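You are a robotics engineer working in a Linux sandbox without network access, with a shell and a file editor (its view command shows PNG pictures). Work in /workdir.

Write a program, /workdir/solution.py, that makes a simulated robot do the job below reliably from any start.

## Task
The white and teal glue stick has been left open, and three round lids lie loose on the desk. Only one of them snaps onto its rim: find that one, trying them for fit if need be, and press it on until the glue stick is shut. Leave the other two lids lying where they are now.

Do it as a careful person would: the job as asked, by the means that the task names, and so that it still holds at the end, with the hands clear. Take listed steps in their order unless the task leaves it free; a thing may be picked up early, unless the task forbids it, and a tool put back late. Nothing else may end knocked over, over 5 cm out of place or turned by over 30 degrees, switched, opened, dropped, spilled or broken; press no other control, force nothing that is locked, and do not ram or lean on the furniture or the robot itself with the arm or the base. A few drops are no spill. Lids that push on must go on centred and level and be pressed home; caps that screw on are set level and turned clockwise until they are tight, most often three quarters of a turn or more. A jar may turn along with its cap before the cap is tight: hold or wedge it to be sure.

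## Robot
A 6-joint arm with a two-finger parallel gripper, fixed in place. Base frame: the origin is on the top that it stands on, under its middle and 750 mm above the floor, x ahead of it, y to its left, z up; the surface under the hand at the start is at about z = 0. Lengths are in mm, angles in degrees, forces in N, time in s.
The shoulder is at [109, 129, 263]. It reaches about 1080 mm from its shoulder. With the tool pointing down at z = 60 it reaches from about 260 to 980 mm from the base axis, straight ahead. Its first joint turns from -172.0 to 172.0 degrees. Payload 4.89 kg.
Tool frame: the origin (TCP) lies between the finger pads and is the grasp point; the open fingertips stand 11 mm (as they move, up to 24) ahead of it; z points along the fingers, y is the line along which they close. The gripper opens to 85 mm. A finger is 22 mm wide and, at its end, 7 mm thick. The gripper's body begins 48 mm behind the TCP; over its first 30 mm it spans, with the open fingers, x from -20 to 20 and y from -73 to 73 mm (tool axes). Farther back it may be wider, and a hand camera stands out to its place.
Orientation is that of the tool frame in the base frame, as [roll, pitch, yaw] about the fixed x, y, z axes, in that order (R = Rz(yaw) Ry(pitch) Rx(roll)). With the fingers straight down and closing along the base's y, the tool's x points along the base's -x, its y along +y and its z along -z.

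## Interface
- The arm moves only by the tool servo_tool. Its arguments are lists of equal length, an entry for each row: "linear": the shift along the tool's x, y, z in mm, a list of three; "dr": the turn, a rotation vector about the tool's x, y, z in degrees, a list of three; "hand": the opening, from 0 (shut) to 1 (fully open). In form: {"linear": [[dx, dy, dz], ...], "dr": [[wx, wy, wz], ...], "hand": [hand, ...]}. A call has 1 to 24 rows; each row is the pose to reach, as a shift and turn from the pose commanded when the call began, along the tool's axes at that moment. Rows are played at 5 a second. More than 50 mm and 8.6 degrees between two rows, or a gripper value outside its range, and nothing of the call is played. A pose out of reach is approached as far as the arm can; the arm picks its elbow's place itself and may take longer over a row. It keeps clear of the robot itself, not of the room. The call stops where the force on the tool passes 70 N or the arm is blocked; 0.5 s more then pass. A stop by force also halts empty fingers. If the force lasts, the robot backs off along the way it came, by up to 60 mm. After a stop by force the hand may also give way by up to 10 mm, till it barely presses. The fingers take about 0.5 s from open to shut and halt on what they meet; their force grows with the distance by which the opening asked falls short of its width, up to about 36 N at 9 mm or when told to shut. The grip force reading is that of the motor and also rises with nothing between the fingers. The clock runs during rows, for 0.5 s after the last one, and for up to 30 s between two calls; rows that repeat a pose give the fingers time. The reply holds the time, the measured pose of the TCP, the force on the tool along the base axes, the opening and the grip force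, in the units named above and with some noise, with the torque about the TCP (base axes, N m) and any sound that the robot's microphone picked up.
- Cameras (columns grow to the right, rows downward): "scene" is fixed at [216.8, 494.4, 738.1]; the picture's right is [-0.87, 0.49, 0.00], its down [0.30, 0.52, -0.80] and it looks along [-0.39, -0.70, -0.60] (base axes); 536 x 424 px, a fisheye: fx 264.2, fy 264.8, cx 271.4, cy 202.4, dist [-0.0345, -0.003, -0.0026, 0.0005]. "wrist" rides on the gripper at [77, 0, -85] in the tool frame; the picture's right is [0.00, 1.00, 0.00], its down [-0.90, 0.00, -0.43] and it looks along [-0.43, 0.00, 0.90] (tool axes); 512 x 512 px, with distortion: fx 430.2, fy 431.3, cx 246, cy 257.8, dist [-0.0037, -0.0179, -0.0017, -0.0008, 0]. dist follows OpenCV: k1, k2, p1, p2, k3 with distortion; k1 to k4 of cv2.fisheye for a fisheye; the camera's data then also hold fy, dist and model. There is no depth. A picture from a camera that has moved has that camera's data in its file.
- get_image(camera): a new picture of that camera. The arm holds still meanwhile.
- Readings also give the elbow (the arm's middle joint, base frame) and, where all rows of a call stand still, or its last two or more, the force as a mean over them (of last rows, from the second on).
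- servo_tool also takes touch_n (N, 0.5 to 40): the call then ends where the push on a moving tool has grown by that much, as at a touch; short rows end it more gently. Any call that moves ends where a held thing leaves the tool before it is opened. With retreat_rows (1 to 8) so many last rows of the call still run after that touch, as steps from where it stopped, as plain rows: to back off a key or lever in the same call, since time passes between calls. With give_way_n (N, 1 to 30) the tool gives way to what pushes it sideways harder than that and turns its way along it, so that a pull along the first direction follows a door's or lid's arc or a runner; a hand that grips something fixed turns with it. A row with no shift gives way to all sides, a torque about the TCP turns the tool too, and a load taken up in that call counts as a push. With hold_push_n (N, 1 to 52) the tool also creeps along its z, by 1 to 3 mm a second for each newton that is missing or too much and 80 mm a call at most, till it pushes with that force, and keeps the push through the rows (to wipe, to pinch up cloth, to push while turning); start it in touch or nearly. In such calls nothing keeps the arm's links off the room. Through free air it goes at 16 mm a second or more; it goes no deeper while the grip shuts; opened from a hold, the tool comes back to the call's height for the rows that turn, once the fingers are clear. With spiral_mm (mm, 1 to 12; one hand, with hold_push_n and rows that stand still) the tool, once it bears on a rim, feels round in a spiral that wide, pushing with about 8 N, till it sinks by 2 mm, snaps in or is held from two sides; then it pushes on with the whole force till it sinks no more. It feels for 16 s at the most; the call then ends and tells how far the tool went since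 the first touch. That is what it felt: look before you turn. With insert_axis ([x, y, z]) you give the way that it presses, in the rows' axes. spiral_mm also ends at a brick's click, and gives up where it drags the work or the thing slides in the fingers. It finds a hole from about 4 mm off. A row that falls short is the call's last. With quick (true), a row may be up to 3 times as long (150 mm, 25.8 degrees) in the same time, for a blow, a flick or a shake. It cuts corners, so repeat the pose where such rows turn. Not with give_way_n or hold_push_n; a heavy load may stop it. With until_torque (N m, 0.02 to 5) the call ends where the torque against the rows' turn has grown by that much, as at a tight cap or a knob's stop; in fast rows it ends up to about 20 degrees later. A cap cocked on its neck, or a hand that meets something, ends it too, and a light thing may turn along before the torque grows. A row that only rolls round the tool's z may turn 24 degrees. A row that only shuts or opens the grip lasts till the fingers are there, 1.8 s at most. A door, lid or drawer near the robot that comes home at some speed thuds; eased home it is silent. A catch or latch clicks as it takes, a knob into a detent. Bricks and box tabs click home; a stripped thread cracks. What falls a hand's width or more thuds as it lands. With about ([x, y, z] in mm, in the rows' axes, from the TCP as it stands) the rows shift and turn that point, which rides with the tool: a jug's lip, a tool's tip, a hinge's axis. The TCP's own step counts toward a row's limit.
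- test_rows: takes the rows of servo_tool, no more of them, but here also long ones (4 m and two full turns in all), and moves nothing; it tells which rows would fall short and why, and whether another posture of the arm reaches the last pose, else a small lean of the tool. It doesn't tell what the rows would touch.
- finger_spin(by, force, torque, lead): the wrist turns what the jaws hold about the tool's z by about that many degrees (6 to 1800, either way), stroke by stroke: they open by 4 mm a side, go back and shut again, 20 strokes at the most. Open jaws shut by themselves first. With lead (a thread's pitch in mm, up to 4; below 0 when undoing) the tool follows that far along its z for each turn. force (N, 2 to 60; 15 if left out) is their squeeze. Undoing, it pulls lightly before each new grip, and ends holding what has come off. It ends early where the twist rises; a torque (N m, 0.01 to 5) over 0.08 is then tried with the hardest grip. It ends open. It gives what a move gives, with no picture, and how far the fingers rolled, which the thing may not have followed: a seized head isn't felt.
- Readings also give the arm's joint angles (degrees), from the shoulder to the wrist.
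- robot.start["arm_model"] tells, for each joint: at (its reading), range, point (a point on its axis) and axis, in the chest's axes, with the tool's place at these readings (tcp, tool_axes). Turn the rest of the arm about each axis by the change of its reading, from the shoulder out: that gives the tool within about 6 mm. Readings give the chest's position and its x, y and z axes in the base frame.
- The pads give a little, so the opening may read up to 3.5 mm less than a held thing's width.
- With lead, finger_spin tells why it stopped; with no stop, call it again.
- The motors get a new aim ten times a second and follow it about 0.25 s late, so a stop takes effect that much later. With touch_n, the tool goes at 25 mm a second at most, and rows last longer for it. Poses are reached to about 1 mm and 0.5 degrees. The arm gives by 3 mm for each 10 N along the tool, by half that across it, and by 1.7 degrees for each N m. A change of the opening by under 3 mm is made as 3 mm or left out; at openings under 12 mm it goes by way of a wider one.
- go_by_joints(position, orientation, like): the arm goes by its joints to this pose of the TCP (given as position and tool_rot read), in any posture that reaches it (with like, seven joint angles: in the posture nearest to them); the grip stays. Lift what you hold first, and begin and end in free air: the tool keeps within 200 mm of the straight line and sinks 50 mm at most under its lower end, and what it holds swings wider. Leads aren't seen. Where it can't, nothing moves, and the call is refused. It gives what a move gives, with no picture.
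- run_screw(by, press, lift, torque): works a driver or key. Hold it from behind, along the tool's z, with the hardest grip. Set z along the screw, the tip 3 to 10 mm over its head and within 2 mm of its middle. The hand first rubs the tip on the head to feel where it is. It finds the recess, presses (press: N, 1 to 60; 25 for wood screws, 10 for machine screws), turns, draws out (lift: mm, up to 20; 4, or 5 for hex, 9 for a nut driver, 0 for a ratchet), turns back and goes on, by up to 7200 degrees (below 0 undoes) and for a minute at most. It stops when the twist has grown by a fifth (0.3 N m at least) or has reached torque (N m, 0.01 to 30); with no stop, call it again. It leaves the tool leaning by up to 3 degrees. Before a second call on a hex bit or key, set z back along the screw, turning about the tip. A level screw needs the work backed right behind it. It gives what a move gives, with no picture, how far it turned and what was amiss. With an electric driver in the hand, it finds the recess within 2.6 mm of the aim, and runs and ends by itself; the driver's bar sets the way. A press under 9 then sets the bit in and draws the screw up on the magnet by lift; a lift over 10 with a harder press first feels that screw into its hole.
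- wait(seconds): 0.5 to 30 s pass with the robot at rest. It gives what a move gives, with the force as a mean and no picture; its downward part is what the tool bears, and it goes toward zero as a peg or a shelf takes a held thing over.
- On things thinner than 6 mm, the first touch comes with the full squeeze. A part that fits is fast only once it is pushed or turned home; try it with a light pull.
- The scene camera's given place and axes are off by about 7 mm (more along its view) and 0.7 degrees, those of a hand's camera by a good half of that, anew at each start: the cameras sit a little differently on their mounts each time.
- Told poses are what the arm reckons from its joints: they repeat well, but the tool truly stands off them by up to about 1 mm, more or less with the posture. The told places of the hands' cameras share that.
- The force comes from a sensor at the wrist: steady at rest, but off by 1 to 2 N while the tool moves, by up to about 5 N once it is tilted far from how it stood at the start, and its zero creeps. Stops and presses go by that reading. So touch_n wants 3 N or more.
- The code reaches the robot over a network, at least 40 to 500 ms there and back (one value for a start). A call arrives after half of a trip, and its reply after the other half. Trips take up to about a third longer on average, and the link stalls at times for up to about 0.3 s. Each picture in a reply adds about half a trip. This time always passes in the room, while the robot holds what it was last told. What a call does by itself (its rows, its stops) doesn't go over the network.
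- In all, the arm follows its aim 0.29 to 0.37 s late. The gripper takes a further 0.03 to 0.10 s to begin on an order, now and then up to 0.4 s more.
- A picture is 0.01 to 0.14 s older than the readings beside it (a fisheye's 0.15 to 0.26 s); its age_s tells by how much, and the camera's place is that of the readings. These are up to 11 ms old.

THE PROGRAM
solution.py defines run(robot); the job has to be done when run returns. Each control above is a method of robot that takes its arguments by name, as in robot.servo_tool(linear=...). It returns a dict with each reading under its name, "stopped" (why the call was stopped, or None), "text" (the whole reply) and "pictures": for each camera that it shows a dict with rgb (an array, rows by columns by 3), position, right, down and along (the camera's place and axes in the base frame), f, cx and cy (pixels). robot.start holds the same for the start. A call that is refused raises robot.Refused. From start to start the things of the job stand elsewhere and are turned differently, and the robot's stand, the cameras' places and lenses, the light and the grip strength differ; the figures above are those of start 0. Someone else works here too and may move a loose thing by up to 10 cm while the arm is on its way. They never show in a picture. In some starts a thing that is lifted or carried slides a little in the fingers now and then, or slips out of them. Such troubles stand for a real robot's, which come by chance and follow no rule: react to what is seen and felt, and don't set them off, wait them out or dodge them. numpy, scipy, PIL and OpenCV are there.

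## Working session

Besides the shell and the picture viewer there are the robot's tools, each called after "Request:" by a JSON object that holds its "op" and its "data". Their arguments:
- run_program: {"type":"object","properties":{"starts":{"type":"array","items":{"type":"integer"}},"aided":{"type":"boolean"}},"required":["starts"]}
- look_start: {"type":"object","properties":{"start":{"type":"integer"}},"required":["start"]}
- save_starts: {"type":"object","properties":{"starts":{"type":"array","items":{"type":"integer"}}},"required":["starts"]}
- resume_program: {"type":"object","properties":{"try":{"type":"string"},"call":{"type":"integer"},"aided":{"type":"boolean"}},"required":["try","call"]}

Start 0 reads:
clock: 0.0
position: [442.7, -3.3, 335.7]
tool_rot: [-179.9, 0.1, 180.0]
ft_force: [0.0, 0.0, 0.0]
wrist_torque: [0.0, 0.0, 0.0]
gripper_width: 85.0
grasp_force: 0.0
joint angles: [-20.9, -16.8, 0.0, 120.5, 103.8, 90.1, -20.9]
elbow: [-52.0, 50.0, 670.2]
chest position: [-0.1, 0.1, 262.8]
chest axes: [[1.0, 0.0, 0.0], [0.0, 1.0, 0.0], [0.0, 0.0, 1.0]]
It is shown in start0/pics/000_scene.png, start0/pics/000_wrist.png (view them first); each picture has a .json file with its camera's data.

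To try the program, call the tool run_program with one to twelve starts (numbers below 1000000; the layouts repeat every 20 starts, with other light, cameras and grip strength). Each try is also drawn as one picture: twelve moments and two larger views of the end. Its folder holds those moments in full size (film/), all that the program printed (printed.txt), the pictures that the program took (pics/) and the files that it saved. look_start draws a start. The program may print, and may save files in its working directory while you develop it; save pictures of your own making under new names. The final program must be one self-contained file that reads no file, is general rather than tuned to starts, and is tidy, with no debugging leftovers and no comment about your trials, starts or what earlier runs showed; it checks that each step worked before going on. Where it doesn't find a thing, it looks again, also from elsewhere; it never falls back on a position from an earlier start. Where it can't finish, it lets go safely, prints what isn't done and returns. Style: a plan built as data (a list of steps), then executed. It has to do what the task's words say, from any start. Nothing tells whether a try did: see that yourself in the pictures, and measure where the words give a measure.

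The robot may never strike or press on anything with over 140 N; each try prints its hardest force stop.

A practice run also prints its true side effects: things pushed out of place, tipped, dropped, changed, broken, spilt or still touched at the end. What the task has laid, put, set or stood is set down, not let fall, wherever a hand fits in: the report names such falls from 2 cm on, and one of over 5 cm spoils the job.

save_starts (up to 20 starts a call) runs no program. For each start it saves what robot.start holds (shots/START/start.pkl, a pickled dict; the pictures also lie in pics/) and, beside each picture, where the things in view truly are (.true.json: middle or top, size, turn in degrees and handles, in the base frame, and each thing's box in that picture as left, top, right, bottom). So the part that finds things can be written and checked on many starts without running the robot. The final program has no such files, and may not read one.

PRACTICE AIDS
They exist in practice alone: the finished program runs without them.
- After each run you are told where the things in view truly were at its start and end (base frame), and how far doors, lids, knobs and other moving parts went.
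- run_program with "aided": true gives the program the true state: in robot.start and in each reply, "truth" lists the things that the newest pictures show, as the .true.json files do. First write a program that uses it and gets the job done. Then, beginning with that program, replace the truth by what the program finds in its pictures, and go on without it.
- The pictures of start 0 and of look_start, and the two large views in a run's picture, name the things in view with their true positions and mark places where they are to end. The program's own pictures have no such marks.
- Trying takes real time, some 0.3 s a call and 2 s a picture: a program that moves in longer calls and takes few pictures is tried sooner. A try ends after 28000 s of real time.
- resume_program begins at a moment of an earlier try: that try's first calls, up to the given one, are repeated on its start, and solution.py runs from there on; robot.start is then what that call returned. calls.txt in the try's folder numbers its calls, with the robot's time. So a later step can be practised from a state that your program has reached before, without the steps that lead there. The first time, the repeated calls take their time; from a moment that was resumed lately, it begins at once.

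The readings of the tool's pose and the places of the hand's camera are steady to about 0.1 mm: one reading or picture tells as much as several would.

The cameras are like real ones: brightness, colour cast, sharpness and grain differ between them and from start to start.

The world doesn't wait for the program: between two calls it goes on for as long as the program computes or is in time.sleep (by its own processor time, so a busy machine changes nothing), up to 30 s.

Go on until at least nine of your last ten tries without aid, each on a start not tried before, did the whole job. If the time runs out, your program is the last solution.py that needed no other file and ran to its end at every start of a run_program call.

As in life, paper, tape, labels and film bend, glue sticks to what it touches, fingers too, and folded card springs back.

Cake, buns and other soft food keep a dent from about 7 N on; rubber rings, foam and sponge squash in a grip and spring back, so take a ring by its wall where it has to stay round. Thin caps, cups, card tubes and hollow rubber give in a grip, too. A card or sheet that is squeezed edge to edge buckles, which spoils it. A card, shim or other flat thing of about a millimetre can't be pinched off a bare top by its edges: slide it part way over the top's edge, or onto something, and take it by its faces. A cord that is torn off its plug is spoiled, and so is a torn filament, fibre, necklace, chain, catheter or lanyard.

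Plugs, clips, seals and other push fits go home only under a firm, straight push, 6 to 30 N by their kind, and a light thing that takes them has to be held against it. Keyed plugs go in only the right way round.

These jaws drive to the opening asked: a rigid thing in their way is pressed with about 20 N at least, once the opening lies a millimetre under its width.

```bash
cd /workdir; ls -laR . | head -50; cat start0/pics/*.json; nproc; python3 -c "import cv2,scipy,numpy;print(cv2.__version__,scipy.__version__,numpy.__version__)"
```

```text
.:
total 16
drwxr-xr-x  4 agent agent 4096 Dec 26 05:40 .
drwxr-xr-x 22 root  root  4096 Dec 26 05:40 ..
drwxr-xr-x  2 agent agent 4096 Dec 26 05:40 pics
drwxr-xr-x  3 agent agent 4096 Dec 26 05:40 start0

./pics:
total 8
drwxr-xr-x 2 agent agent 4096 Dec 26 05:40 .
drwxr-xr-x 4 agent agent 4096 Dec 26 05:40 ..

./start0:
total 12
drwxr-xr-x 3 agent agent 4096 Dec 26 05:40 .
drwxr-xr-x 4 agent agent 4096 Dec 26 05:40 ..
drwxr-xr-x 2 agent agent 4096 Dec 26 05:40 pics

./start0/pics:
total 672
drwxr-xr-x 2 agent agent   4096 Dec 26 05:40 .
drwxr-xr-x 3 agent agent   4096 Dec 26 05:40 ..
-rw-r--r-- 1 agent agent    271 Jan  1  1970 000_scene.json
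-rw-r--r-- 1 agent agent 343794 Jan  1  1970 000_scene.png
-rw-r--r-- 1 agent agent    273 Jan  1  1970 000_wrist.json
-rw-r--r-- 1 agent agent 325342 Jan  1  1970 000_wrist.png
{"position": [216.8, 494.4, 738.1], "right": [-0.8705, 0.4922, 0.0], "down": [0.296, 0.5234, -0.7991], "along": [-0.3933, -0.6955, -0.6013], "f": 264.2, "cx": 271.4, "cy": 202.4, "fy": 264.8, "dist": [-0.0345, -0.003, -0.0026, 0.0005], "model": "fisheye", "age_s": 0.162}{"position": [365.1, -3.3, 420.0], "right": [-0.0003, 1.0, -0.0013], "down": [0.9018, 0.0007, 0.4321], "along": [0.4321, -0.001, -0.9018], "f": 430.2, "cx": 246.0, "cy": 257.8, "fy": 431.3, "dist": [-0.0037, -0.0179, -0.0017, -0.0008, 0], "model": "radial", "age_s": 0.021}2
4.12.0 1.16.1 2.3.5
```

View /workdir/start0/pics/000_scene.png

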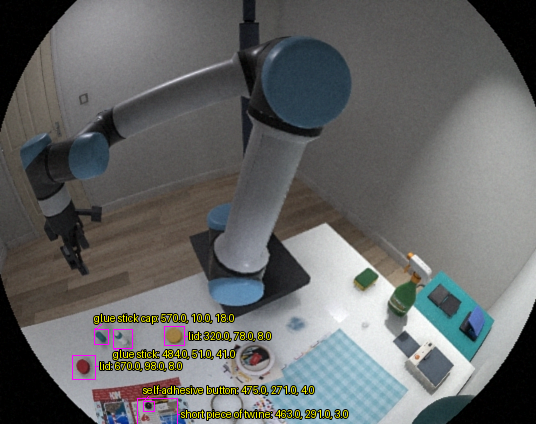

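View /workdir/start0/pics/000_wrist.png

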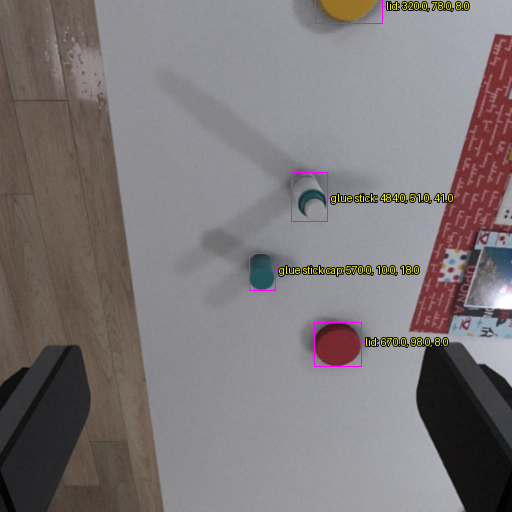

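Request:
{"op": "save_starts", "data": {"starts": [0,1,2,3,4,5,6,7,8,9,10,11,12,13,14,15,16,17,18,19]}}

```text
shots/0: start.pkl, pics/000_scene.true.json, pics/000_wrist.true.json
shots/1: start.pkl, pics/000_scene.true.json, pics/000_wrist.true.json
shots/2: start.pkl, pics/000_scene.true.json, pics/000_wrist.true.json
shots/3: start.pkl, pics/000_scene.true.json, pics/000_wrist.true.json
shots/4: start.pkl, pics/000_scene.true.json, pics/000_wrist.true.json
shots/5: start.pkl, pics/000_scene.true.json, pics/000_wrist.true.json
shots/6: start.pkl, pics/000_scene.true.json, pics/000_wrist.true.json
shots/7: start.pkl, pics/000_scene.true.json, pics/000_wrist.true.json
shots/8: start.pkl, pics/000_scene.true.json, pics/000_wrist.true.json
shots/9: start.pkl, pics/000_scene.true.json, pics/000_wrist.true.json
shots/10: start.pkl, pics/000_scene.true.json, pics/000_wrist.true.json
shots/11: start.pkl, pics/000_scene.true.json, pics/000_wrist.true.json
shots/12: start.pkl, pics/000_scene.true.json, pics/000_wrist.true.json
shots/13: start.pkl, pics/000_scene.true.json, pics/000_wrist.true.json
shots/14: start.pkl, pics/000_scene.true.json, pics/000_wrist.true.json
shots/15: start.pkl, pics/000_scene.true.json, pics/000_wrist.true.json
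shots/16: start.pkl, pics/000_scene.true.json, pics/000_wrist.true.json
shots/17: start.pkl, pics/000_scene.true.json, pics/000_wrist.true.json
shots/18: start.pkl, pics/000_scene.true.json, pics/000_wrist.true.json
shots/19: start.pkl, pics/000_scene.true.json, pics/000_wrist.true.json
```

```bash
cd /workdir; ls -R shots/0; cat shots/0/pics/*.true.json; python3 -c "
import pickle
d=pickle.load(open('shots/0/start.pkl','rb'))
for k,v in d.items():
    if k=='pictures':
        for c,p in v.items(): print(c,{a:(b if a!='rgb' else b.shape) for a,b in p.items()})
    else: print(k,repr(v))
"
python3 -c "
import json,pickle
for s in range(20):
    d=pickle.load(open(f'shots/{s}/start.pkl','rb'))
    print(s,d['position'],d['tool_rot'],d['pictures']['scene']['position'])
    seen={}
    for c in ['scene','wrist']:
        t=json.load(open(f'shots/{s}/pics/000_{c}.true.json'))
        print('  ',c,json.dumps(t)[:1500])
" | head -30
```

```text
shots/0:
pics
start.pkl

shots/0/pics:
000_scene.json
000_scene.png
000_scene.true.json
000_wrist.json
000_wrist.png
000_wrist.true.json
{"time_s": 0.0, "things": [{"name": "glue stick", "centre": [484.0, 51.0, 41.0], "size": [25.0, 25.0, 82.0], "yaw": 126.0, "tilt": 0, "foot_top_z": [0.0, 82.0], "box": [113, 329, 132, 348]}, {"name": "glue stick cap", "centre": [570.0, 10.0, 18.0], "size": [25.0, 25.0, 35.0], "yaw": 0.0, "tilt": 0, "foot_top_z": [0.0, 35.0], "box": [94, 329, 108, 344]}, {"name": "lid", "centre": [320.0, 78.0, 8.0], "size": [51.0, 51.0, 15.0], "yaw": 0.0, "tilt": 0, "foot_top_z": [0.0, 15.0], "box": [164, 326, 184, 345]}, {"name": "lid", "centre": [670.0, 98.0, 8.0], "size": [51.0, 51.0, 15.0], "yaw": 0.0, "tilt": 0, "foot_top_z": [0.0, 15.0], "box": [72, 355, 95, 379]}, {"name": "self-adhesive button", "centre": [475.0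, 271.0, 4.0], "size": [23.0, 23.0, 5.0], "yaw": 20.0, "tilt": 0, "foot_top_z": [2.0, 7.0], "box": [143, 401, 154, 411]}, {"name": "short piece of twine", "centre": [463.0, 291.0, 3.0], "corners": [[498.0, 309.0, 3.0], [414.0, 291.0, 3.0], [423.0, 284.0, 3.0], [499.0, 301.0, 3.0]], "top_z": 3.0, "box": [137, 398, 177, 427]}]}{"time_s": 0.0, "things": [{"name": "glue stick", "centre": [484.0, 51.0, 41.0], "size": [25.0, 25.0, 82.0], "yaw": 126.0, "tilt": 0, "foot_top_z": [0.0, 82.0], "box": [291, 172, 327, 221]}, {"name": "glue stick cap", "centre": [570.0, 10.0, 18.0], "size": [25.0, 25.0, 35.0], "yaw": 0.0, "tilt": 0, "foot_top_z": [0.0, 35.0], "box": [249, 253, 275, 290]}, {"name": "lid", "centre": [320.0, 78.0, 8.0], "size": [51.0, 51.0, 15.0], "yaw": 0.0, "tilt": 0, "foot_top_z": [0.0, 15.0], "box": [315, -15, 382, 23]}, {"name": "lid", "centre": [670.0, 98.0, 8.0], "size": [51.0, 51.0, 15.0], "yaw": 0.0, "tilt": 0, "foot_top_z": [0.0, 15.0], "box": [314, 322, 361, 366]}, {"name": "self-adhesive button", "centre": [475.0, 271.0, 4.0], "size": [23.0, 23.0, 5.0], "yaw": 20.0, "tilt": 0, "foot_top_z": [2.0, 7.0]}, {"name": "short piece of twine", "centre": [463.0, 291.0, 3.0], "corners": [[498.0, 309.0, 3.0], [414.0, 291.0, 3.0], [423.0, 284.0, 3.0], [499.0, 301.0, 3.0]], "top_z": 3.0}]}stopped None
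text 'clock: 0.0\nposition: [442.7, -3.3, 335.7]\ntool_rot: [-179.9, 0.1, 180.0]\nft_force: [0.0, 0.0, 0.0]\nwrist_torque: [0.0, 0.0, 0.0]\ngripper_width: 85.0\ngrasp_force: 0.0\njoint angles: [-20.9, -16.8, 0.0, 120.5, 103.8, 90.1, -20.9]\nelbow: [-52.0, 50.0, 670.2]\nchest position: [-0.1, 0.1, 262.8]\nchest axes: [[1.0, 0.0, 0.0], [0.0, 1.0, 0.0], [0.0, 0.0, 1.0]]'
clock 0.0
position [442.7, -3.3, 335.7]
tool_rot [-179.9, 0.1, 180.0]
ft_force [0.0, 0.0, 0.0]
wrist_torque [0.0, 0.0, 0.0]
gripper_width 85.0
grasp_force 0.0
joint angles [-20.9, -16.8, 0.0, 120.5, 103.8, 90.1, -20.9]
elbow [-52.0, 50.0, 670.2]
chest position [-0.1, 0.1, 262.8]
chest axes [[1.0, 0.0, 0.0], [0.0, 1.0, 0.0], [0.0, 0.0, 1.0]]
scene {'position': array([216.8, 494.4, 738.1]), 'right': array([-0.8705,  0.4922,  0.    ]), 'down': array([ 0.296 ,  0.5234, -0.7991]), 'along': array([-0.3933, -0.6955, -0.6013]), 'f': 264.2, 'cx': 271.4, 'cy': 202.4, 'fy': 264.8, 'dist': array([-0.0345, -0.003 , -0.0026,  0.0005]), 'model': 'fisheye', 'age_s': 0.162, 'rgb': (424, 536, 3)}
wrist {'position': array([365.1,  -3.3, 420. ]), 'right': array([-3.0e-04,  1.0e+00, -1.3e-03]), 'down': array([9.018e-01, 7.000e-04, 4.321e-01]), 'along': array([ 0.4321, -0.001 , -0.9018]), 'f': 430.2, 'cx': 246.0, 'cy': 257.8, 'fy': 431.3, 'dist': array([-0.0037, -0.0179, -0.0017, -0.0008,  0.    ]), 'model': 'radial', 'age_s': 0.021, 'rgb': (512, 512, 3)}
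arm_model {'at': [-20.93, -16.79, 0.0, 120.45, 103.77, 90.06, -20.92], 'range': [[-170.0, 170.0], [-95.0, 112.0], [0.0, 0.0], [2.0, 164.0], [-66.0, 273.0], [-170.0, 170.0], [-175.0, 175.0]], 'point': [[60.0, 0.0, 0.0], [109.3, 128.9, 0.0], [109.3, 128.9, 0.0], [-52.2, 50.4, 406.9], [303.6, -85.7, 314.3], [349.0, 32.9, 314.3], [442.5, -3.0, 214.5]], 'axis': [[0.0, 0.0, 1.0], [0.3573, 0.934, 0.0], [0.0, 0.0, 0.0], [0.3573, 0.934, 0.0], [-0.3573, -0.934, 0.0], [-0.934, 0.3573, -0.0018], [0.0013, -0.0017, -1.0]], 'slides': [False, False, False, False, False, False, False], 'tcp': [442.7, -3.2, 72.4], 'tool_axes': [[-1.0, 0.0002, -0.0013], [0.0002, 1.0, -0.0017], [0.0013, -0.0017, -1.0]]}
0 [442.7, -3.3, 335.7] [-179.9, 0.1, 180.0] [216.8 494.4 738.1]
   scene {"time_s": 0.0, "things": [{"name": "glue stick", "centre": [484.0, 51.0, 41.0], "size": [25.0, 25.0, 82.0], "yaw": 126.0, "tilt": 0, "foot_top_z": [0.0, 82.0], "box": [113, 329, 132, 348]}, {"name": "glue stick cap", "centre": [570.0, 10.0, 18.0], "size": [25.0, 25.0, 35.0], "yaw": 0.0, "tilt": 0, "foot_top_z": [0.0, 35.0], "box": [94, 329, 108, 344]}, {"name": "lid", "centre": [320.0, 78.0, 8.0], "size": [51.0, 51.0, 15.0], "yaw": 0.0, "tilt": 0, "foot_top_z": [0.0, 15.0], "box": [164, 326, 184, 345]}, {"name": "lid", "centre": [670.0, 98.0, 8.0], "size": [51.0, 51.0, 15.0], "yaw": 0.0, "tilt": 0, "foot_top_z": [0.0, 15.0], "box": [72, 355, 95, 379]}, {"name": "self-adhesive button", "centre": [475.0, 271.0, 4.0], "size": [23.0, 23.0, 5.0], "yaw": 20.0, "tilt": 0, "foot_top_z": [2.0, 7.0], "box": [143, 401, 154, 411]}, {"name": "short piece of twine", "centre": [463.0, 291.0, 3.0], "corners": [[498.0, 309.0, 3.0], [414.0, 291.0, 3.0], [423.0, 284.0, 3.0], [499.0, 301.0, 3.0]], "top_z": 3.0, "box": [137, 398, 177, 427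]}]}
   wrist {"time_s": 0.0, "things": [{"name": "glue stick", "centre": [484.0, 51.0, 41.0], "size": [25.0, 25.0, 82.0], "yaw": 126.0, "tilt": 0, "foot_top_z": [0.0, 82.0], "box": [291, 172, 327, 221]}, {"name": "glue stick cap", "centre": [570.0, 10.0, 18.0], "size": [25.0, 25.0, 35.0], "yaw": 0.0, "tilt": 0, "foot_top_z": [0.0, 35.0], "box": [249, 253, 275, 290]}, {"name": "lid", "centre": [320.0, 78.0, 8.0], "size": [51.0, 51.0, 15.0], "yaw": 0.0, "tilt": 0, "foot_top_z": [0.0, 15.0], "box": [315, -15, 382, 23]}, {"name": "lid", "centre": [670.0, 98.0, 8.0], "size": [51.0, 51.0, 15.0], "yaw": 0.0, "tilt": 0, "foot_top_z": [0.0, 15.0], "box": [314, 322, 361, 366]}, {"name": "self-adhesive button", "centre": [475.0, 271.0, 4.0], "size": [23.0, 23.0, 5.0], "yaw": 20.0, "tilt": 0, "foot_top_z": [2.0, 7.0]}, {"name": "short piece of twine", "centre": [463.0, 291.0, 3.0], "corners": [[498.0, 309.0, 3.0], [414.0, 291.0, 3.0], [423.0, 284.0, 3.0], [499.0, 301.0, 3.0]], "top_z": 3.0}]}
1 [449.4, -175.1, 306.9] [-179.9, 0.0, -180.0] [215.1 644.9 738.9]
   scene {"time_s": 0.0, "things": [{"name": "glue stick", "centre": [552.0, -469.0, 41.0], "size": [25.0, 25.0, 82.0], "yaw": 135.0, "tilt": 0, "foot_top_z": [0.0, 82.0], "box": [46, 260, 57, 277]}, {"name": "glue stick cap", "centre": [226.0, -240.0, 18.0], "size": [25.0, 25.0, 35.0], "yaw": 135.0, "tilt": 0, "foot_top_z": [0.0, 35.0], "box": [115, 269, 122, 281]}, {"name": "lid", "centre": [270.0, -313.0, 8.0], "size": [51.0, 51.0, 15.0], "yaw": 135.0, "tilt": 0, "foot_top_z": [0.0, 15.0], "box": [101, 265, 113, 277]}]}
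   wrist {"time_s": 0.0, "things": [{"name": "glue stick", "centre": [552.0, -469.0, 41.0], "size": [25.0, 25.0, 82.0], "yaw": 135.0, "tilt": 0, "foot_top_z": [0.0, 82.0]}, {"name": "glue stick cap", "centre": [226.0, -240.0, 18.0], "size": [25.0, 25.0, 35.0], "yaw": 135.0, "tilt": 0, "foot_top_z": [0.0, 35.0]}, {"name": "lid", "centre": [270.0, -313.0, 8.0], "size": [51.0, 51.0, 15.0], "yaw": 135.0, "tilt": 0, "foot_top_z": [0.0, 15.0]}]}
2 [504.4, 221.9, 268.5] [-179.9, 0.0, -180.0] [ 226.1 -498.8  577.7]
   scene {"time_s": 0.0, "things": [{"name": "glue stick", "centre": [458.0, 5.0, 41.0], "size": [25.0, 25.0, 82.0], "yaw": 156.0, "tilt": 0, "foot_top_z": [0.0, 82.0], "box": [101, 260, 120, 283]}, {"name": "self-adhesive button", "centre": [475.0, 271.0, 4.0], "size": [23.0, 23.0, 5.0], "yaw": 20.0, "tilt": 0, "foot_top_z": [2.0, 7.0], "box": [65, 249, 71, 256]}, {"name": "short piece of twine", "centre": [463.0, 291.0, 3.0], "corners": [[498.0, 309.0, 3.0], [414.0, 291.0, 3.0], [423.0, 284.0, 3.0], [499.0, 301.0, 3.0]], "top_z": 3.0}, {"name": "heart sticker", "centre": [500.0, 303.0, 2.0], "size": [27.0, 25.0, 0.0], "yaw": 0.0, "tilt": 0, "foot_top_z": [2.0, 2.0]}, {"name": "long piece of twine", "centre": [580.0, 328.0, 5.0], "corners": [[592.0, 413.0, 5.0], [592.0, 413.0, 5.0], [559.0, 288.0, 5.0], [605.0, 297.0, 5.0]], "top_z": 5.0}, {"name": "scrapbook page", "centre": [520.0, 346.0, 2.0], "size": [305.0, 305.0, 5.0], "yaw": -5.0, "tilt": 0, "foot_top_z": [0.0, 5.0], "box": [25, 205, 118, 298]}, {"name": "ticket booth sticker", "centre": [631.0, 333.0, 6.0], "size": [55.0, 40.0, 2.0], "yaw": 0.0, "tilt": 0, "foot_top_z": [5.0, 7.0], "box": [76, 214, 88, 226]}, {"name": "glue stick cap", "centre": [570.0, 10.0, 18.0], "size": [25.0, 25.0, 35.0], "yaw": 0.0, "tilt":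 0, "foot_top_z": [0.0, 35.0], "box": [125, 241, 136, 254]}, {"name": "brown tape roll", "centre": [264.0, 337.0, 3.0], "size": [85.0, 84.0, 6.0], "yaw": 0.0, "tilt": 0, "foot_top_z": [0.0, 7.0], "box": [19, 275, 43, 
   wrist {"time_s": 0.0, "things": [{"name": "glue stick", "centre": [458.0, 5.0, 41.0], "size": [25.0, 25.0, 82.0], "yaw": 156.0, "tilt": 0, "foot_top_z": [0.0, 82.0]}, {"name": "self-adhesive button", "centre": [475.0, 271.0, 4.0], "size": [23.0, 23.0, 5.0], "yaw": 20.0, "tilt": 0, "foot_top_z": [2.0, 7.0], "box": [296, 98, 327, 130]}, {"name": "short piece of twine", "centre": [463.0, 291.0, 3.0], "corners": [[498.0, 309.0, 3.0], [414.0, 291.0, 3.0], [423.0, 284.0, 3.0], [499.0, 301.0, 3.0]], "top_z": 3.0, "box": [326, 23, 361, 149]}, {"name": "heart sticker", "centre": [500.0, 303.0, 2.0], "size": [27.0, 25.0, 0.0], "yaw": 0.0, "tilt": 0, "foot_top_z": [2.0, 2.0], "box": [332, 130, 366, 166]}, {"name": "long piece of twine", "centre": [580.0, 328.0, 5.0], "corners": [[592.0, 413.0, 5.0], [592.0, 413.0, 5.0], [559.0, 288.0, 5.0], [605.0, 297.0, 5.0]], "top_z": 5.0, "box": [317, 198, 462, 268]}, {"name": "scrapbook page", "centre": [520.0, 346.0, 2.0], "size": [305.0, 305.0, 5.0], "yaw": -5.0, "tilt": 0, "foot_top_z": [0.0, 5.0], "box": [202, -15, 516, 340]}, {"name": "ticket booth sticker", "centre": [631.0, 333.0, 6.0], "size": [55.0, 40.0, 2.0], "yaw": 0.0, "tilt": 0, "foot_top_z": [5.0, 7.0], "box": [342, 267, 389, 320]}, {"name": "glue stick cap", "centre": [570.0, 10.0, 18.0], "size": [25.0, 25.0, 35.0], "yaw": 0.0, "tilt": 0, "foot_top_z": [0.0, 35.0], "box": [-25, 213, 17, 257]}, {"name": "brown tape roll", "centre": [264.0, 337.0, 3.0], "size": [85.0, 84.0, 6.0], "yaw": 0.0
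3 [455.6, 16.6, 307.6] [180.0, 0.1, 180.0] [  54.9 -496.6  577.4]
   scene {"time_s": 0.0, "things": [{"name": "glue stick", "centre": [334.0, -62.0, 41.0], "size": [25.0, 25.0, 82.0], "yaw": -20.0, "tilt": 0, "foot_top_z": [0.0, 82.0], "box": [196, 212, 209, 237]}, {"name": "lid", "centre": [519.0, 30.0, 8.0], "size": [51.0, 51.0, 15.0], "yaw": 0.0, "tilt": 0, "foot_top_z": [0.0, 15.0], "box": [216, 181, 231, 193]}, {"name": "glue stick cap", "centre": [570.0, 10.0, 18.0], "size": [25.0, 25.0, 35.0], "yaw": 0.0, "tilt": 0, "foot_top_z": [0.0, 35.0], "box": [234, 173, 242, 185]}, {"name": "self-adhesive button", "centre": [475.0, 271.0, 4.0], "size": [23.0, 23.0, 5.0], "yaw": 20.0, "tilt": 0, "foot_top_z": [2.0, 7.0]}, {"name": "lid", "centre": [169.0, 10.0, 8.0], "size": [51.0, 51.0, 15.0], "yaw": 0.0, "tilt": 0, "foot_top_z": [0.0, 15.0], "box": [144, 247, 157, 260]}]}
   wrist {"time_s": 0.0, "things": [{"name": "glue stick", "centre": [334.0, -62.0, 41.0], "size": [25.0, 25.0, 82.0], "yaw": -20.0, "tilt": 0, "foot_top_z": [0.0, 82.0], "box": [102, -15, 160, 18]}, {"name": "lid", "centre": [519.0, 30.0, 8.0], "size": [51.0, 51.0, 15.0], "yaw": 0.0, "tilt": 0, "foot_top_z": [0.0, 15.0], "box": [232, 197, 286, 253]}, {"name": "glue stick cap", "centre": [570.0, 10.0, 18.0], "size": [25.0, 25.0, 35.0], "yaw": 0.0, "tilt": 0, "foot_top_z": [0.0, 35.0], "box": [225, 259, 251, 297]}, {"name": "self-adhesive button", "centre": [475.0, 271.0, 4.0], "size": [23.0, 23.0, 5.0], "yaw": 20.0, "tilt": 0, "foot_top_z": [2.0, 7.0], "box": [507, 168, 517, 190]}, {"name": "lid", "centre": [169.0, 10.0, 8.0], "size": [51.0, 51.0, 15.0], "yaw": 0.0, "tilt": 0, "foot_top_z": [0.0, 15.0]}]}
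4 [581.2, -282.0, 296.0] [180.0, 0.0, -180.0] [ 218.6 -492.4  608.2]
   scene {"time_s": 0.0, "things": []}
   wrist {"time_s": 0.0, "things": []}
5 [568.7, 251.3, 290.6] [-180.0, 0.0, 180.0] [  55.3 -648.9  736.9]
   scene {"time_s": 0.0, "things": [{"name": "glue stick", "centre": [376.0, 110.0, 41.0], "size": [25.0, 25.0, 82.0], "yaw": -97.0, "tilt": 0, "foot_top_z": [0.0, 82.0], "box": [87, 221, 101, 238]}, {"name": "ticket booth sticker", "centre": [581.0, 333.0, 6.0], "size": [55.0, 40.0, 2.0], "yaw": 0.0, "tilt": 0, "foot_top_z": [5.0, 7.0], "box": [86, 184, 95, 194]}, {"name": "long piece of twine", "centre": [530.0, 328.0, 5.0], "corners": [[542.0, 413.0, 5.0], [542.0, 413.0, 5.0], [509.0, 288.0, 5.0], [555.0, 297.0, 5.0]], "top_z": 5.0}, {"name": "scrapbook page", "centre": [470.0, 346.0, 2.0], "size": [305.0, 305.0, 5.0], "yaw": -5.0, "tilt": 0, "foot_top_z": [0.0, 5.0], "box": [46, 177, 115, 248]}, {"name": "heart sticker", "centre": [450.0, 303.0, 2.0], "size": [27.0, 25.0, 0.0], "yaw": 0.0, "tilt": 0, "foot_top_z": [2.0, 2.0]}, {"name": "short piece of twine", "centre": [413.0, 291.0, 3.0], "corners": [[448.0, 309.0, 3.0], [364.0, 291.0, 3.0], [373.0, 284.0, 3.0], [449.0, 301.0, 3.0]], "top_z": 3.0}, {"name": "lid", "centre": [620.0, 60.0, 8.0], "size": [51.0, 51.0, 15.0], "yaw": 0.0, "tilt": 0, "foot_top_z": [0.0, 15.0], "box": [129, 185, 140, 196]}, {"name": "glue stick cap", "centre": [520.0, 10.0, 18.0], "size": [25.0, 25.0, 35.0], "yaw": 0.0, "tilt": 0, "foot_top_z": [0.0, 35.0], "box": [127, 204, 136, 215]}, {"name": "self-adhesive button", "centre": [785.0, 320.0, 3.0], "size": [25.0, 25.0, 6.0], "yaw": 0.0, "tilt": 0, "foot_top_z": [0.0, 6.0]}, {"name": "self-adhesive butto
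   wrist {"time_s": 0.0, "things": [{"name": "glue stick", "centre": [376.0, 110.0, 41.0], "size": [25.0, 25.0, 82.0], "yaw": -97.0, "tilt": 0, "foot_top_z": [0.0, 82.0]}, {"name": "ticket booth sticker", "centre": [581.0, 333.0, 6.0], "size": [55.0, 40.0, 2.0], "yaw": 0.0, "tilt": 0, "foot_top_z": [5.0, 7.0], "box": [311, 133, 359, 197]}, {"name": "long piece of twine", "centre": [530.0, 328.0, 5.0], "corners": [[542.0, 413.0, 5.0], [542.0, 413.0, 5.0], [509.0, 288.0, 5.0], [555.0, 297.0, 5.0]], "top_z": 5.0, "box": [280, 50, 437, 136]}, {"name": "scrapbook page", "centre": [470.0, 346.0, 2.0], "size": [305.0, 305.0, 5.0], "yaw": -5.0, "tilt": 0, "foot_top_z": [0.0, 5.0], "box": [163, -15, 517, 223]}, {"name": "heart sticker", "centre": [450.0, 303.0, 2.0], "size": [27.0, 25.0, 0.0], "yaw": 0.0, "tilt": 0, "foot_top_z": [2.0, 2.0], "box": [293, -15, 324, 11]}, {"name": "short piece of twine", "centre": [413.0, 291.0, 3.0], "corners": [[448.0, 309.0, 3.0], [364.0, 291.0, 3.0], [373.0, 284.0, 3.0], [449.0, 301.0, 3.0]], "top_z": 3.0, "box": [304, -15, 318, -10]}, {"name": "lid", "centre": [620.0, 60.0, 8.0], "size": [51.0, 51.0, 15.0], "yaw": 0.0, "tilt": 0, "foot_top_z": [0.0, 15.0], "box": [-4, 181, 61, 240]}, {"name": "glue stick cap", "centre": [520.0, 10.0, 18.0], "size": [25.0, 25.0, 35.0], "yaw": 0.0, "tilt": 0, "foot_top_z": [0.0, 35.0]}, {"name": "self-adhesive button", "centre": [785.0, 320.0, 3.0], "size": [25.0, 25.0, 6.0], "yaw": 0.0, "tilt": 0, "foot_top_z": [0.0, 6.0], "
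6 [385.0, 213.8, 352.3] [-180.0, 0.0, -180.0] [225.6 498.3 577.5]
   scene {"time_s": 0.0, "things": [{"name": "glue stick", "centre": [586.0, 63.0, 41.0], "size": [25.0, 25.0, 82.0], "yaw": 2.0, "tilt": 0, "foot_top_z": [0.0, 82.0], "box": [377, 214, 392, 238]}, {"name": "self-adhesive button", "centre": [475.0, 271.0, 4.0], "size": [23.0, 23.0, 5.0], "yaw": 20.0, "tilt": 0, "foot_top_z": [2.0, 7.0], "box": [330, 284, 340, 293]}, {"name": "short piece of twine", "centre": [463.0, 291.0, 3.0], "corners": [[498.0, 309.0, 3.0], [414.0, 291.0, 3.0], [423.0, 284.0, 3.0], [499.0, 301.0, 3.0]], "top_z": 3.0}, {"name": "heart sticker", "centre": [500.0, 303.0, 2.0], "size": [27.0, 25.0, 0.0], "yaw": 0.0, "tilt": 0, "foot_top_z": [2.0, 2.0], "box": [313, 280, 323, 291]}, {"name": "brown tape roll", "centre": [264.0, 337.0, 3.0], "size": [85.0, 84.0, 6.0], "yaw": 0.0, "tilt": 0, "foot_top_z": [0.0, 7.0], "box": [321, 355, 368, 398]}, {"name": "film strip paper", "centre": [210.0, 243.0, 0.0], "corners": [[219.0, 270.0, 0.0], [186.0, 260.0, 0.0], [202.0, 216.0, 0.0], [234.0, 227.0, 0.0]], "top_z": 0.0, "own_corners": [[202.0, 216.0, 0.0], [234.0, 227.0, 0.0], [219.0, 270.0, 0.0], [186.0, 260.0, 0.0]], "lies_open": 1.0, "box": [379, 364, 404, 383]}, {"name": "paper camera", "centre": [188.0, 243.0, 2.0], "corners": [[185.0, 272.0, 3.0], [166.0, 225.0, 2.0], [192.0, 214.0, 2.0], [210.0, 261.0, 2.0]], "top_z": 3.0, "own_corners": [[166.0, 225.0, 2.0], [192.0, 214.0, 2.0], [210.0, 261.0, 2.0], [185.0, 272.0, 3.0]], "lies_open": 1.0, "box": [382, 376, 408, 390]}, 
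   wrist {"time_s": 0.0, "things": [{"name": "glue stick", "centre": [586.0, 63.0, 41.0], "size": [25.0, 25.0, 82.0], "yaw": 2.0, "tilt": 0, "foot_top_z": [0.0, 82.0], "box": [87, 306, 128, 366]}, {"name": "self-adhesive button", "centre": [475.0, 271.0, 4.0], "size": [23.0, 23.0, 5.0], "yaw": 20.0, "tilt": 0, "foot_top_z": [2.0, 7.0], "box": [289, 217, 311, 238]}, {"name": "short piece of twine", "centre": [463.0, 291.0, 3.0], "corners": [[498.0, 309.0, 3.0], [414.0, 291.0, 3.0], [423.0, 284.0, 3.0], [499.0, 301.0, 3.0]], "top_z": 3.0, "box": [311, 169, 337, 249]}, {"name": "heart sticker", "centre": [500.0, 303.0, 2.0], "size": [27.0, 25.0, 0.0], "yaw": 0.0, "tilt": 0, "foot_top_z": [2.0, 2.0], "box": [316, 236, 340, 260]}, {"name": "brown tape roll", "centre": [264.0, 337.0, 3.0], "size": [85.0, 84.0, 6.0], "yaw": 0.0, "tilt": 0, "foot_top_z": [0.0, 7.0], "box": [342, -14, 444, 50]}, {"name": "film strip paper", "centre": [210.0, 243.0, 0.0], "corners": [[219.0, 270.0, 0.0], [186.0, 260.0, 0.0], [202.0, 216.0, 0.0], [234.0, 227.0, 0.0]], "top_z": 0.0, "own_corners": [[202.0, 216.0, 0.0], [234.0, 227.0, 0.0], [219.0, 270.0, 0.0], [186.0, 260.0, 0.0]], "lies_open": 1.0}, {"name": "paper camera", "centre": [188.0, 243.0, 2.0], "corners": [[185.0, 272.0, 3.0], [166.0, 225.0, 2.0], [192.0, 214.0, 2.0], [210.0, 261.0, 2.0]], "top_z": 3.0, "own_corners": [[166.0, 225.0, 2.0], [192.0, 214.0, 2.0], [210.0, 261.0, 2.0], [185.0, 272.0, 3.0]], "lies_open": 1.0}, {"name": "paper film frame", "c
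7 [481.2, 425.2, 358.4] [180.0, 0.0, 180.0] [ 54.8 502.7 737. ]
   scene {"time_s": 0.0, "things": [{"name": "glue stick", "centre": [475.0, 99.0, 41.0], "size": [25.0, 25.0, 82.0], "yaw": 33.0, "tilt": 0, "foot_top_z": [0.0, 82.0], "box": [440, 305, 459, 322]}, {"name": "star sticker", "centre": [450.0, 453.0, 3.0], "size": [25.0, 27.0, 2.0], "yaw": 0.0, "tilt": 0, "foot_top_z": [2.0, 4.0]}, {"name": "heart sticker", "centre": [500.0, 303.0, 2.0], "size": [27.0, 25.0, 0.0], "yaw": 0.0, "tilt": 0, "foot_top_z": [2.0, 2.0], "box": [390, 289, 399, 297]}, {"name": "scrapbook page", "centre": [520.0, 346.0, 2.0], "size": [305.0, 305.0, 5.0], "yaw": -5.0, "tilt": 0, "foot_top_z": [0.0, 5.0], "box": [319, 229, 435, 357]}, {"name": "long piece of twine", "centre": [580.0, 328.0, 5.0], "corners": [[592.0, 413.0, 5.0], [592.0, 413.0, 5.0], [559.0, 288.0, 5.0], [605.0, 297.0, 5.0]], "top_z": 5.0}, {"name": "short piece of twine", "centre": [463.0, 291.0, 3.0], "corners": [[498.0, 309.0, 3.0], [414.0, 291.0, 3.0], [423.0, 284.0, 3.0], [499.0, 301.0, 3.0]], "top_z": 3.0}, {"name": "checked paper scrap", "centre": [470.0, 562.0, 0.0], "corners": [[431.0, 586.0, 0.0], [425.0, 551.0, 0.0], [509.0, 538.0, 0.0], [515.0, 573.0, 0.0]], "top_z": 0.0, "own_corners": [[425.0, 551.0, 0.0], [509.0, 538.0, 0.0], [515.0, 573.0, 0.0], [431.0, 586.0, 0.0]], "lies_open": 1.0, "box": [307, 260, 330, 286]}, {"name": "self-adhesive button", "centre": [475.0, 271.0, 4.0], "size": [23.0, 23.0, 5.0], "yaw": 20.0, "tilt": 0, "foot_top_z": [2.0, 7.0], "box": [398, 299, 406, 307]}, {"
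   wrist {"time_s": 0.0, "things": [{"name": "glue stick", "centre": [475.0, 99.0, 41.0], "size": [25.0, 25.0, 82.0], "yaw": 33.0, "tilt": 0, "foot_top_z": [0.0, 82.0]}, {"name": "star sticker", "centre": [450.0, 453.0, 3.0], "size": [25.0, 27.0, 2.0], "yaw": 0.0, "tilt": 0, "foot_top_z": [2.0, 4.0], "box": [266, 89, 293, 116]}, {"name": "heart sticker", "centre": [500.0, 303.0, 2.0], "size": [27.0, 25.0, 0.0], "yaw": 0.0, "tilt": 0, "foot_top_z": [2.0, 2.0], "box": [116, 142, 141, 170]}, {"name": "scrapbook page", "centre": [520.0, 346.0, 2.0], "size": [305.0, 305.0, 5.0], "yaw": -5.0, "tilt": 0, "foot_top_z": [0.0, 5.0], "box": [1, -14, 348, 312]}, {"name": "long piece of twine", "centre": [580.0, 328.0, 5.0], "corners": [[592.0, 413.0, 5.0], [592.0, 413.0, 5.0], [559.0, 288.0, 5.0], [605.0, 297.0, 5.0]], "top_z": 5.0, "box": [117, 195, 239, 253]}, {"name": "short piece of twine", "centre": [463.0, 291.0, 3.0], "corners": [[498.0, 309.0, 3.0], [414.0, 291.0, 3.0], [423.0, 284.0, 3.0], [499.0, 301.0, 3.0]], "top_z": 3.0, "box": [95, 61, 135, 156]}, {"name": "checked paper scrap", "centre": [470.0, 562.0, 0.0], "corners": [[431.0, 586.0, 0.0], [425.0, 551.0, 0.0], [509.0, 538.0, 0.0], [515.0, 573.0, 0.0]], "top_z": 0.0, "own_corners": [[425.0, 551.0, 0.0], [509.0, 538.0, 0.0], [515.0, 573.0, 0.0], [431.0, 586.0, 0.0]], "lies_open": 1.0, "box": [361, 74, 422, 169]}, {"name": "self-adhesive button", "centre": [475.0, 271.0, 4.0], "size": [23.0, 23.0, 5.0], "yaw": 20.0, "tilt": 0, "foot_
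8 [520.8, -78.2, 272.1] [-180.0, 0.0, 180.0] [  57.7 -500.   580.1]
   scene {"time_s": 0.0, "things": [{"name": "glue stick", "centre": [567.0, -70.0, 41.0], "size": [25.0, 25.0, 82.0], "yaw": 43.0, "tilt": 0, "foot_top_z": [0.0, 82.0], "box": [123, 296, 138, 321]}, {"name": "glue stick cap", "centre": [570.0, 10.0, 18.0], "size": [25.0, 25.0, 35.0], "yaw": 0.0, "tilt": 0, "foot_top_z": [0.0, 35.0], "box": [107, 302, 119, 317]}, {"name": "lid", "centre": [670.0, -6.0, 8.0], "size": [51.0, 51.0, 15.0], "yaw": 0.0, "tilt": 0, "foot_top_z": [0.0, 15.0], "box": [121, 287, 137, 301]}, {"name": "lid", "centre": [320.0, -26.0, 8.0], "size": [51.0, 51.0, 15.0], "yaw": 0.0, "tilt": 0, "foot_top_z": [0.0, 15.0], "box": [78, 357, 106, 386]}, {"name": "self-adhesive button", "centre": [475.0, 271.0, 4.0], "size": [23.0, 23.0, 5.0], "yaw": 20.0, "tilt": 0, "foot_top_z": [2.0, 7.0], "box": [48, 311, 55, 319]}]}
   wrist {"time_s": 0.0, "things": [{"name": "glue stick", "centre": [567.0, -70.0, 41.0], "size": [25.0, 25.0, 82.0], "yaw": 43.0, "tilt": 0, "foot_top_z": [0.0, 82.0], "box": [233, 194, 266, 256]}, {"name": "glue stick cap", "centre": [570.0, 10.0, 18.0], "size": [25.0, 25.0, 35.0], "yaw": 0.0, "tilt": 0, "foot_top_z": [0.0, 35.0], "box": [328, 197, 367, 240]}, {"name": "lid", "centre": [670.0, -6.0, 8.0], "size": [51.0, 51.0, 15.0], "yaw": 0.0, "tilt": 0, "foot_top_z": [0.0, 15.0], "box": [288, 287, 345, 340]}, {"name": "lid", "centre": [320.0, -26.0, 8.0], "size": [51.0, 51.0, 15.0], "yaw": 0.0, "tilt": 0, "foot_top_z": [0.0, 15.0]}, {"name": "self-adhesive button", "centre": [475.0, 271.0, 4.0], "size": [23.0, 23.0, 5.0], "yaw": 20.0, "tilt": 0, "foot_top_z": [2.0, 7.0]}]}
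9 [366.6, -336.1, 259.7] [180.0, 0.0, -180.0] [  54.6 -647.5  736.8]
   scene {"time_s": 0.0, "things": [{"name": "glue stick", "centre": [355.0, -53.0, 41.0], "size": [25.0, 25.0, 82.0], "yaw": 45.0, "tilt": 0, "foot_top_z": [0.0, 82.0], "box": [162, 200, 173, 219]}, {"name": "lid", "centre": [270.0, -52.0, 8.0], "size": [51.0, 51.0, 15.0], "yaw": 0.0, "tilt": 0, "foot_top_z": [0.0, 15.0], "box": [148, 224, 161, 238]}, {"name": "glue stick cap", "centre": [520.0, 10.0, 18.0], "size": [25.0, 25.0, 35.0], "yaw": 0.0, "tilt": 0, "foot_top_z": [0.0, 35.0], "box": [180, 174, 188, 184]}]}
   wrist {"time_s": 0.0, "things": [{"name": "glue stick", "centre": [355.0, -53.0, 41.0], "size": [25.0, 25.0, 82.0], "yaw": 45.0, "tilt": 0, "foot_top_z": [0.0, 82.0]}, {"name": "lid", "centre": [270.0, -52.0, 8.0], "size": [51.0, 51.0, 15.0], "yaw": 0.0, "tilt": 0, "foot_top_z": [0.0, 15.0]}, {"name": "glue stick cap", "centre": [520.0, 10.0, 18.0], "size": [25.0, 25.0, 35.0], "yaw": 0.0, "tilt": 0, "foot_top_z": [0.0, 35.0]}]}Traceback (most recent call last):
  File "<string>", line 9, in <module>
    print('  ',c,json.dumps(t)[:1500])
    ~~~~~^^^^^^^^^^^^^^^^^^^^^^^^^^^^^
BrokenPipeError: [Errno 32] Broken pipe
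```

```bash
cd /workdir; python3 -c "
import json,pickle
for s in range(20):
    d=pickle.load(open(f'shots/{s}/start.pkl','rb'))
    print(s,d['position'],d['pictures']['scene']['position'], d['arm_model']['point'][0])
    seen=set()
    for c in ['scene','wrist']:
        t=json.load(open(f'shots/{s}/pics/000_{c}.true.json'))
        for th in t['things']:
            if th['name'] in('glue stick','glue stick cap','lid'):
                seen.add((th['name'][-5:],tuple(int(x) for x in th['centre']),tuple(int(x) for x in th['size']),th['tilt']))
    print('    ',sorted(seen))
"
python3 -c "
import cv2,numpy as np,pickle
for k in range(0,20,10):
  for c in ['scene','wrist']:
    ims=[]
    for s in range(k,k+10):
        d=pickle.load(open(f'shots/{s}/start.pkl','rb'))
        im=d['pictures'][c]['rgb'][:,:,::-1].copy()
        cv2.putText(im,str(s),(10,30),0,1,(0,255,255),2)
        ims.append(im)
    ims+= [np.zeros_like(ims[0])]*2
    m=np.vstack([np.hstack(ims[i:i+4]) for i in range(0,12,4)])
    cv2.imwrite(f'/tmp/m_{c}_{k}.jpg',m)
"
```

```text
0 [442.7, -3.3, 335.7] [216.8 494.4 738.1] [60.0, 0.0, 0.0]
     [('k cap', (570, 10, 18), (25, 25, 35), 0), ('lid', (320, 78, 8), (51, 51, 15), 0), ('lid', (670, 98, 8), (51, 51, 15), 0), ('stick', (484, 51, 41), (25, 25, 82), 0)]
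1 [449.4, -175.1, 306.9] [215.1 644.9 738.9] [60.0, 0.0, 0.0]
     [('k cap', (226, -240, 18), (25, 25, 35), 0), ('lid', (270, -313, 8), (51, 51, 15), 0), ('stick', (552, -469, 41), (25, 25, 82), 0)]
2 [504.4, 221.9, 268.5] [ 226.1 -498.8  577.7] [60.0, 0.0, 0.0]
     [('k cap', (570, 10, 18), (25, 25, 35), 0), ('lid', (670, -72, 8), (51, 51, 15), 0), ('stick', (458, 5, 41), (25, 25, 82), 0)]
3 [455.6, 16.6, 307.6] [  54.9 -496.6  577.4] [60.0, 0.0, 0.0]
     [('k cap', (570, 10, 18), (25, 25, 35), 0), ('lid', (169, 10, 8), (51, 51, 15), 0), ('lid', (519, 30, 8), (51, 51, 15), 0), ('stick', (334, -62, 41), (25, 25, 82), 0)]
4 [581.2, -282.0, 296.0] [ 218.6 -492.4  608.2] [60.0, 0.0, 0.0]
     []
5 [568.7, 251.3, 290.6] [  55.3 -648.9  736.9] [60.0, 0.0, 0.0]
     [('k cap', (520, 10, 18), (25, 25, 35), 0), ('lid', (620, 60, 8), (51, 51, 15), 0), ('stick', (376, 110, 41), (25, 25, 82), 0)]
6 [385.0, 213.8, 352.3] [225.6 498.3 577.5] [60.0, 0.0, 0.0]
     [('lid', (514, 10, 8), (51, 51, 15), 0), ('stick', (586, 63, 41), (25, 25, 82), 0)]
7 [481.2, 425.2, 358.4] [ 54.8 502.7 737. ] [60.0, 0.0, 0.0]
     [('stick', (475, 99, 41), (25, 25, 82), 0)]
8 [520.8, -78.2, 272.1] [  57.7 -500.   580.1] [60.0, 0.0, 0.0]
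     [('k cap', (570, 10, 18), (25, 25, 35), 0), ('lid', (320, -26, 8), (51, 51, 15), 0), ('lid', (670, -6, 8), (51, 51, 15), 0), ('stick', (567, -70, 41), (25, 25, 82), 0)]
9 [366.6, -336.1, 259.7] [  54.6 -647.5  736.8] [60.0, 0.0, 0.0]
     [('k cap', (520, 10, 18), (25, 25, 35), 0), ('lid', (270, -52, 8), (51, 51, 15), 0), ('stick', (355, -53, 41), (25, 25, 82), 0)]
10 [610.1, -68.7, 318.3] [ 52.4 494.3 737.8] [60.0, 0.0, 0.0]
     [('k cap', (570, 10, 18), (25, 25, 35), 0), ('lid', (397, 10, 8), (51, 51, 15), 0), ('lid', (747, 30, 8), (51, 51, 15), 0), ('stick', (474, 51, 41), (25, 25, 82), 0)]
11 [491.6, 212.0, 345.3] [ 47.2 494.4 737.7] [60.0, 0.0, 0.0]
     [('k cap', (570, 10, 18), (25, 25, 35), 0), ('lid', (320, 65, 8), (51, 51, 15), 0), ('lid', (670, 85, 8), (51, 51, 15), 0), ('stick', (393, -79, 41), (25, 25, 82), 0)]
12 [520.0, -364.4, 286.6] [ 403.  -648.5  575.6] [60.0, 0.0, 0.0]
     [('stick', (371, 111, 41), (25, 25, 82), 0)]
13 [478.3, 155.4, 283.0] [ 57.6 497.1 583.8] [60.0, 0.0, 0.0]
     [('k cap', (570, 10, 18), (25, 25, 35), 0), ('lid', (320, 59, 8), (51, 51, 15), 0), ('lid', (670, 79, 8), (51, 51, 15), 0), ('stick', (393, -19, 41), (25, 25, 82), 0)]
14 [611.1, 126.0, 312.1] [ 407.3 -646.4  743.4] [60.0, 0.0, 0.0]
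     [('k cap', (570, 10, 18), (25, 25, 35), 0), ('lid', (670, 132, 8), (51, 51, 15), 0)]
15 [439.0, 306.6, 350.7] [ 56.9 504.1 581.7] [60.0, 0.0, 0.0]
     [('lid', (320, 79, 8), (51, 51, 15), 0), ('stick', (396, 60, 41), (25, 25, 82), 0)]
16 [616.1, -65.2, 340.0] [ 398.2 -494.7  577.1] [60.0, 0.0, 0.0]
     [('k cap', (570, 10, 18), (25, 25, 35), 0), ('lid', (505, 10, 8), (51, 51, 15), 0), ('lid', (855, 30, 8), (51, 51, 15), 0), ('stick', (746, 19, 41), (25, 25, 82), 0)]
17 [477.0, 191.8, 296.4] [ 52.6 492.9 585.9] [60.0, 0.0, 0.0]
     [('k cap', (570, 10, 18), (25, 25, 35), 0), ('lid', (320, -35, 8), (51, 51, 15), 0), ('lid', (670, -15, 8), (51, 51, 15), 0), ('stick', (346, 83, 41), (25, 25, 82), 0)]
18 [467.1, -34.0, 323.1] [ 226.8 -497.9  739. ] [60.0, 0.0, 0.0]
     [('k cap', (570, 10, 18), (25, 25, 35), 0), ('lid', (320, -74, 8), (51, 51, 15), 0), ('lid', (670, -54, 8), (51, 51, 15), 0), ('stick', (433, 4, 41), (25, 25, 82), 0)]
19 [225.6, -404.4, 276.0] [394.4 495.4 746.8] [60.0, 0.0, 0.0]
     [('k cap', (226, -240, 18), (25, 25, 35), 0), ('lid', (267, -309, 8), (51, 51, 15), 0), ('lid', (528, -542, 8), (51, 51, 15), 0), ('stick', (458, -429, 41), (25, 25, 82), 0)]
```

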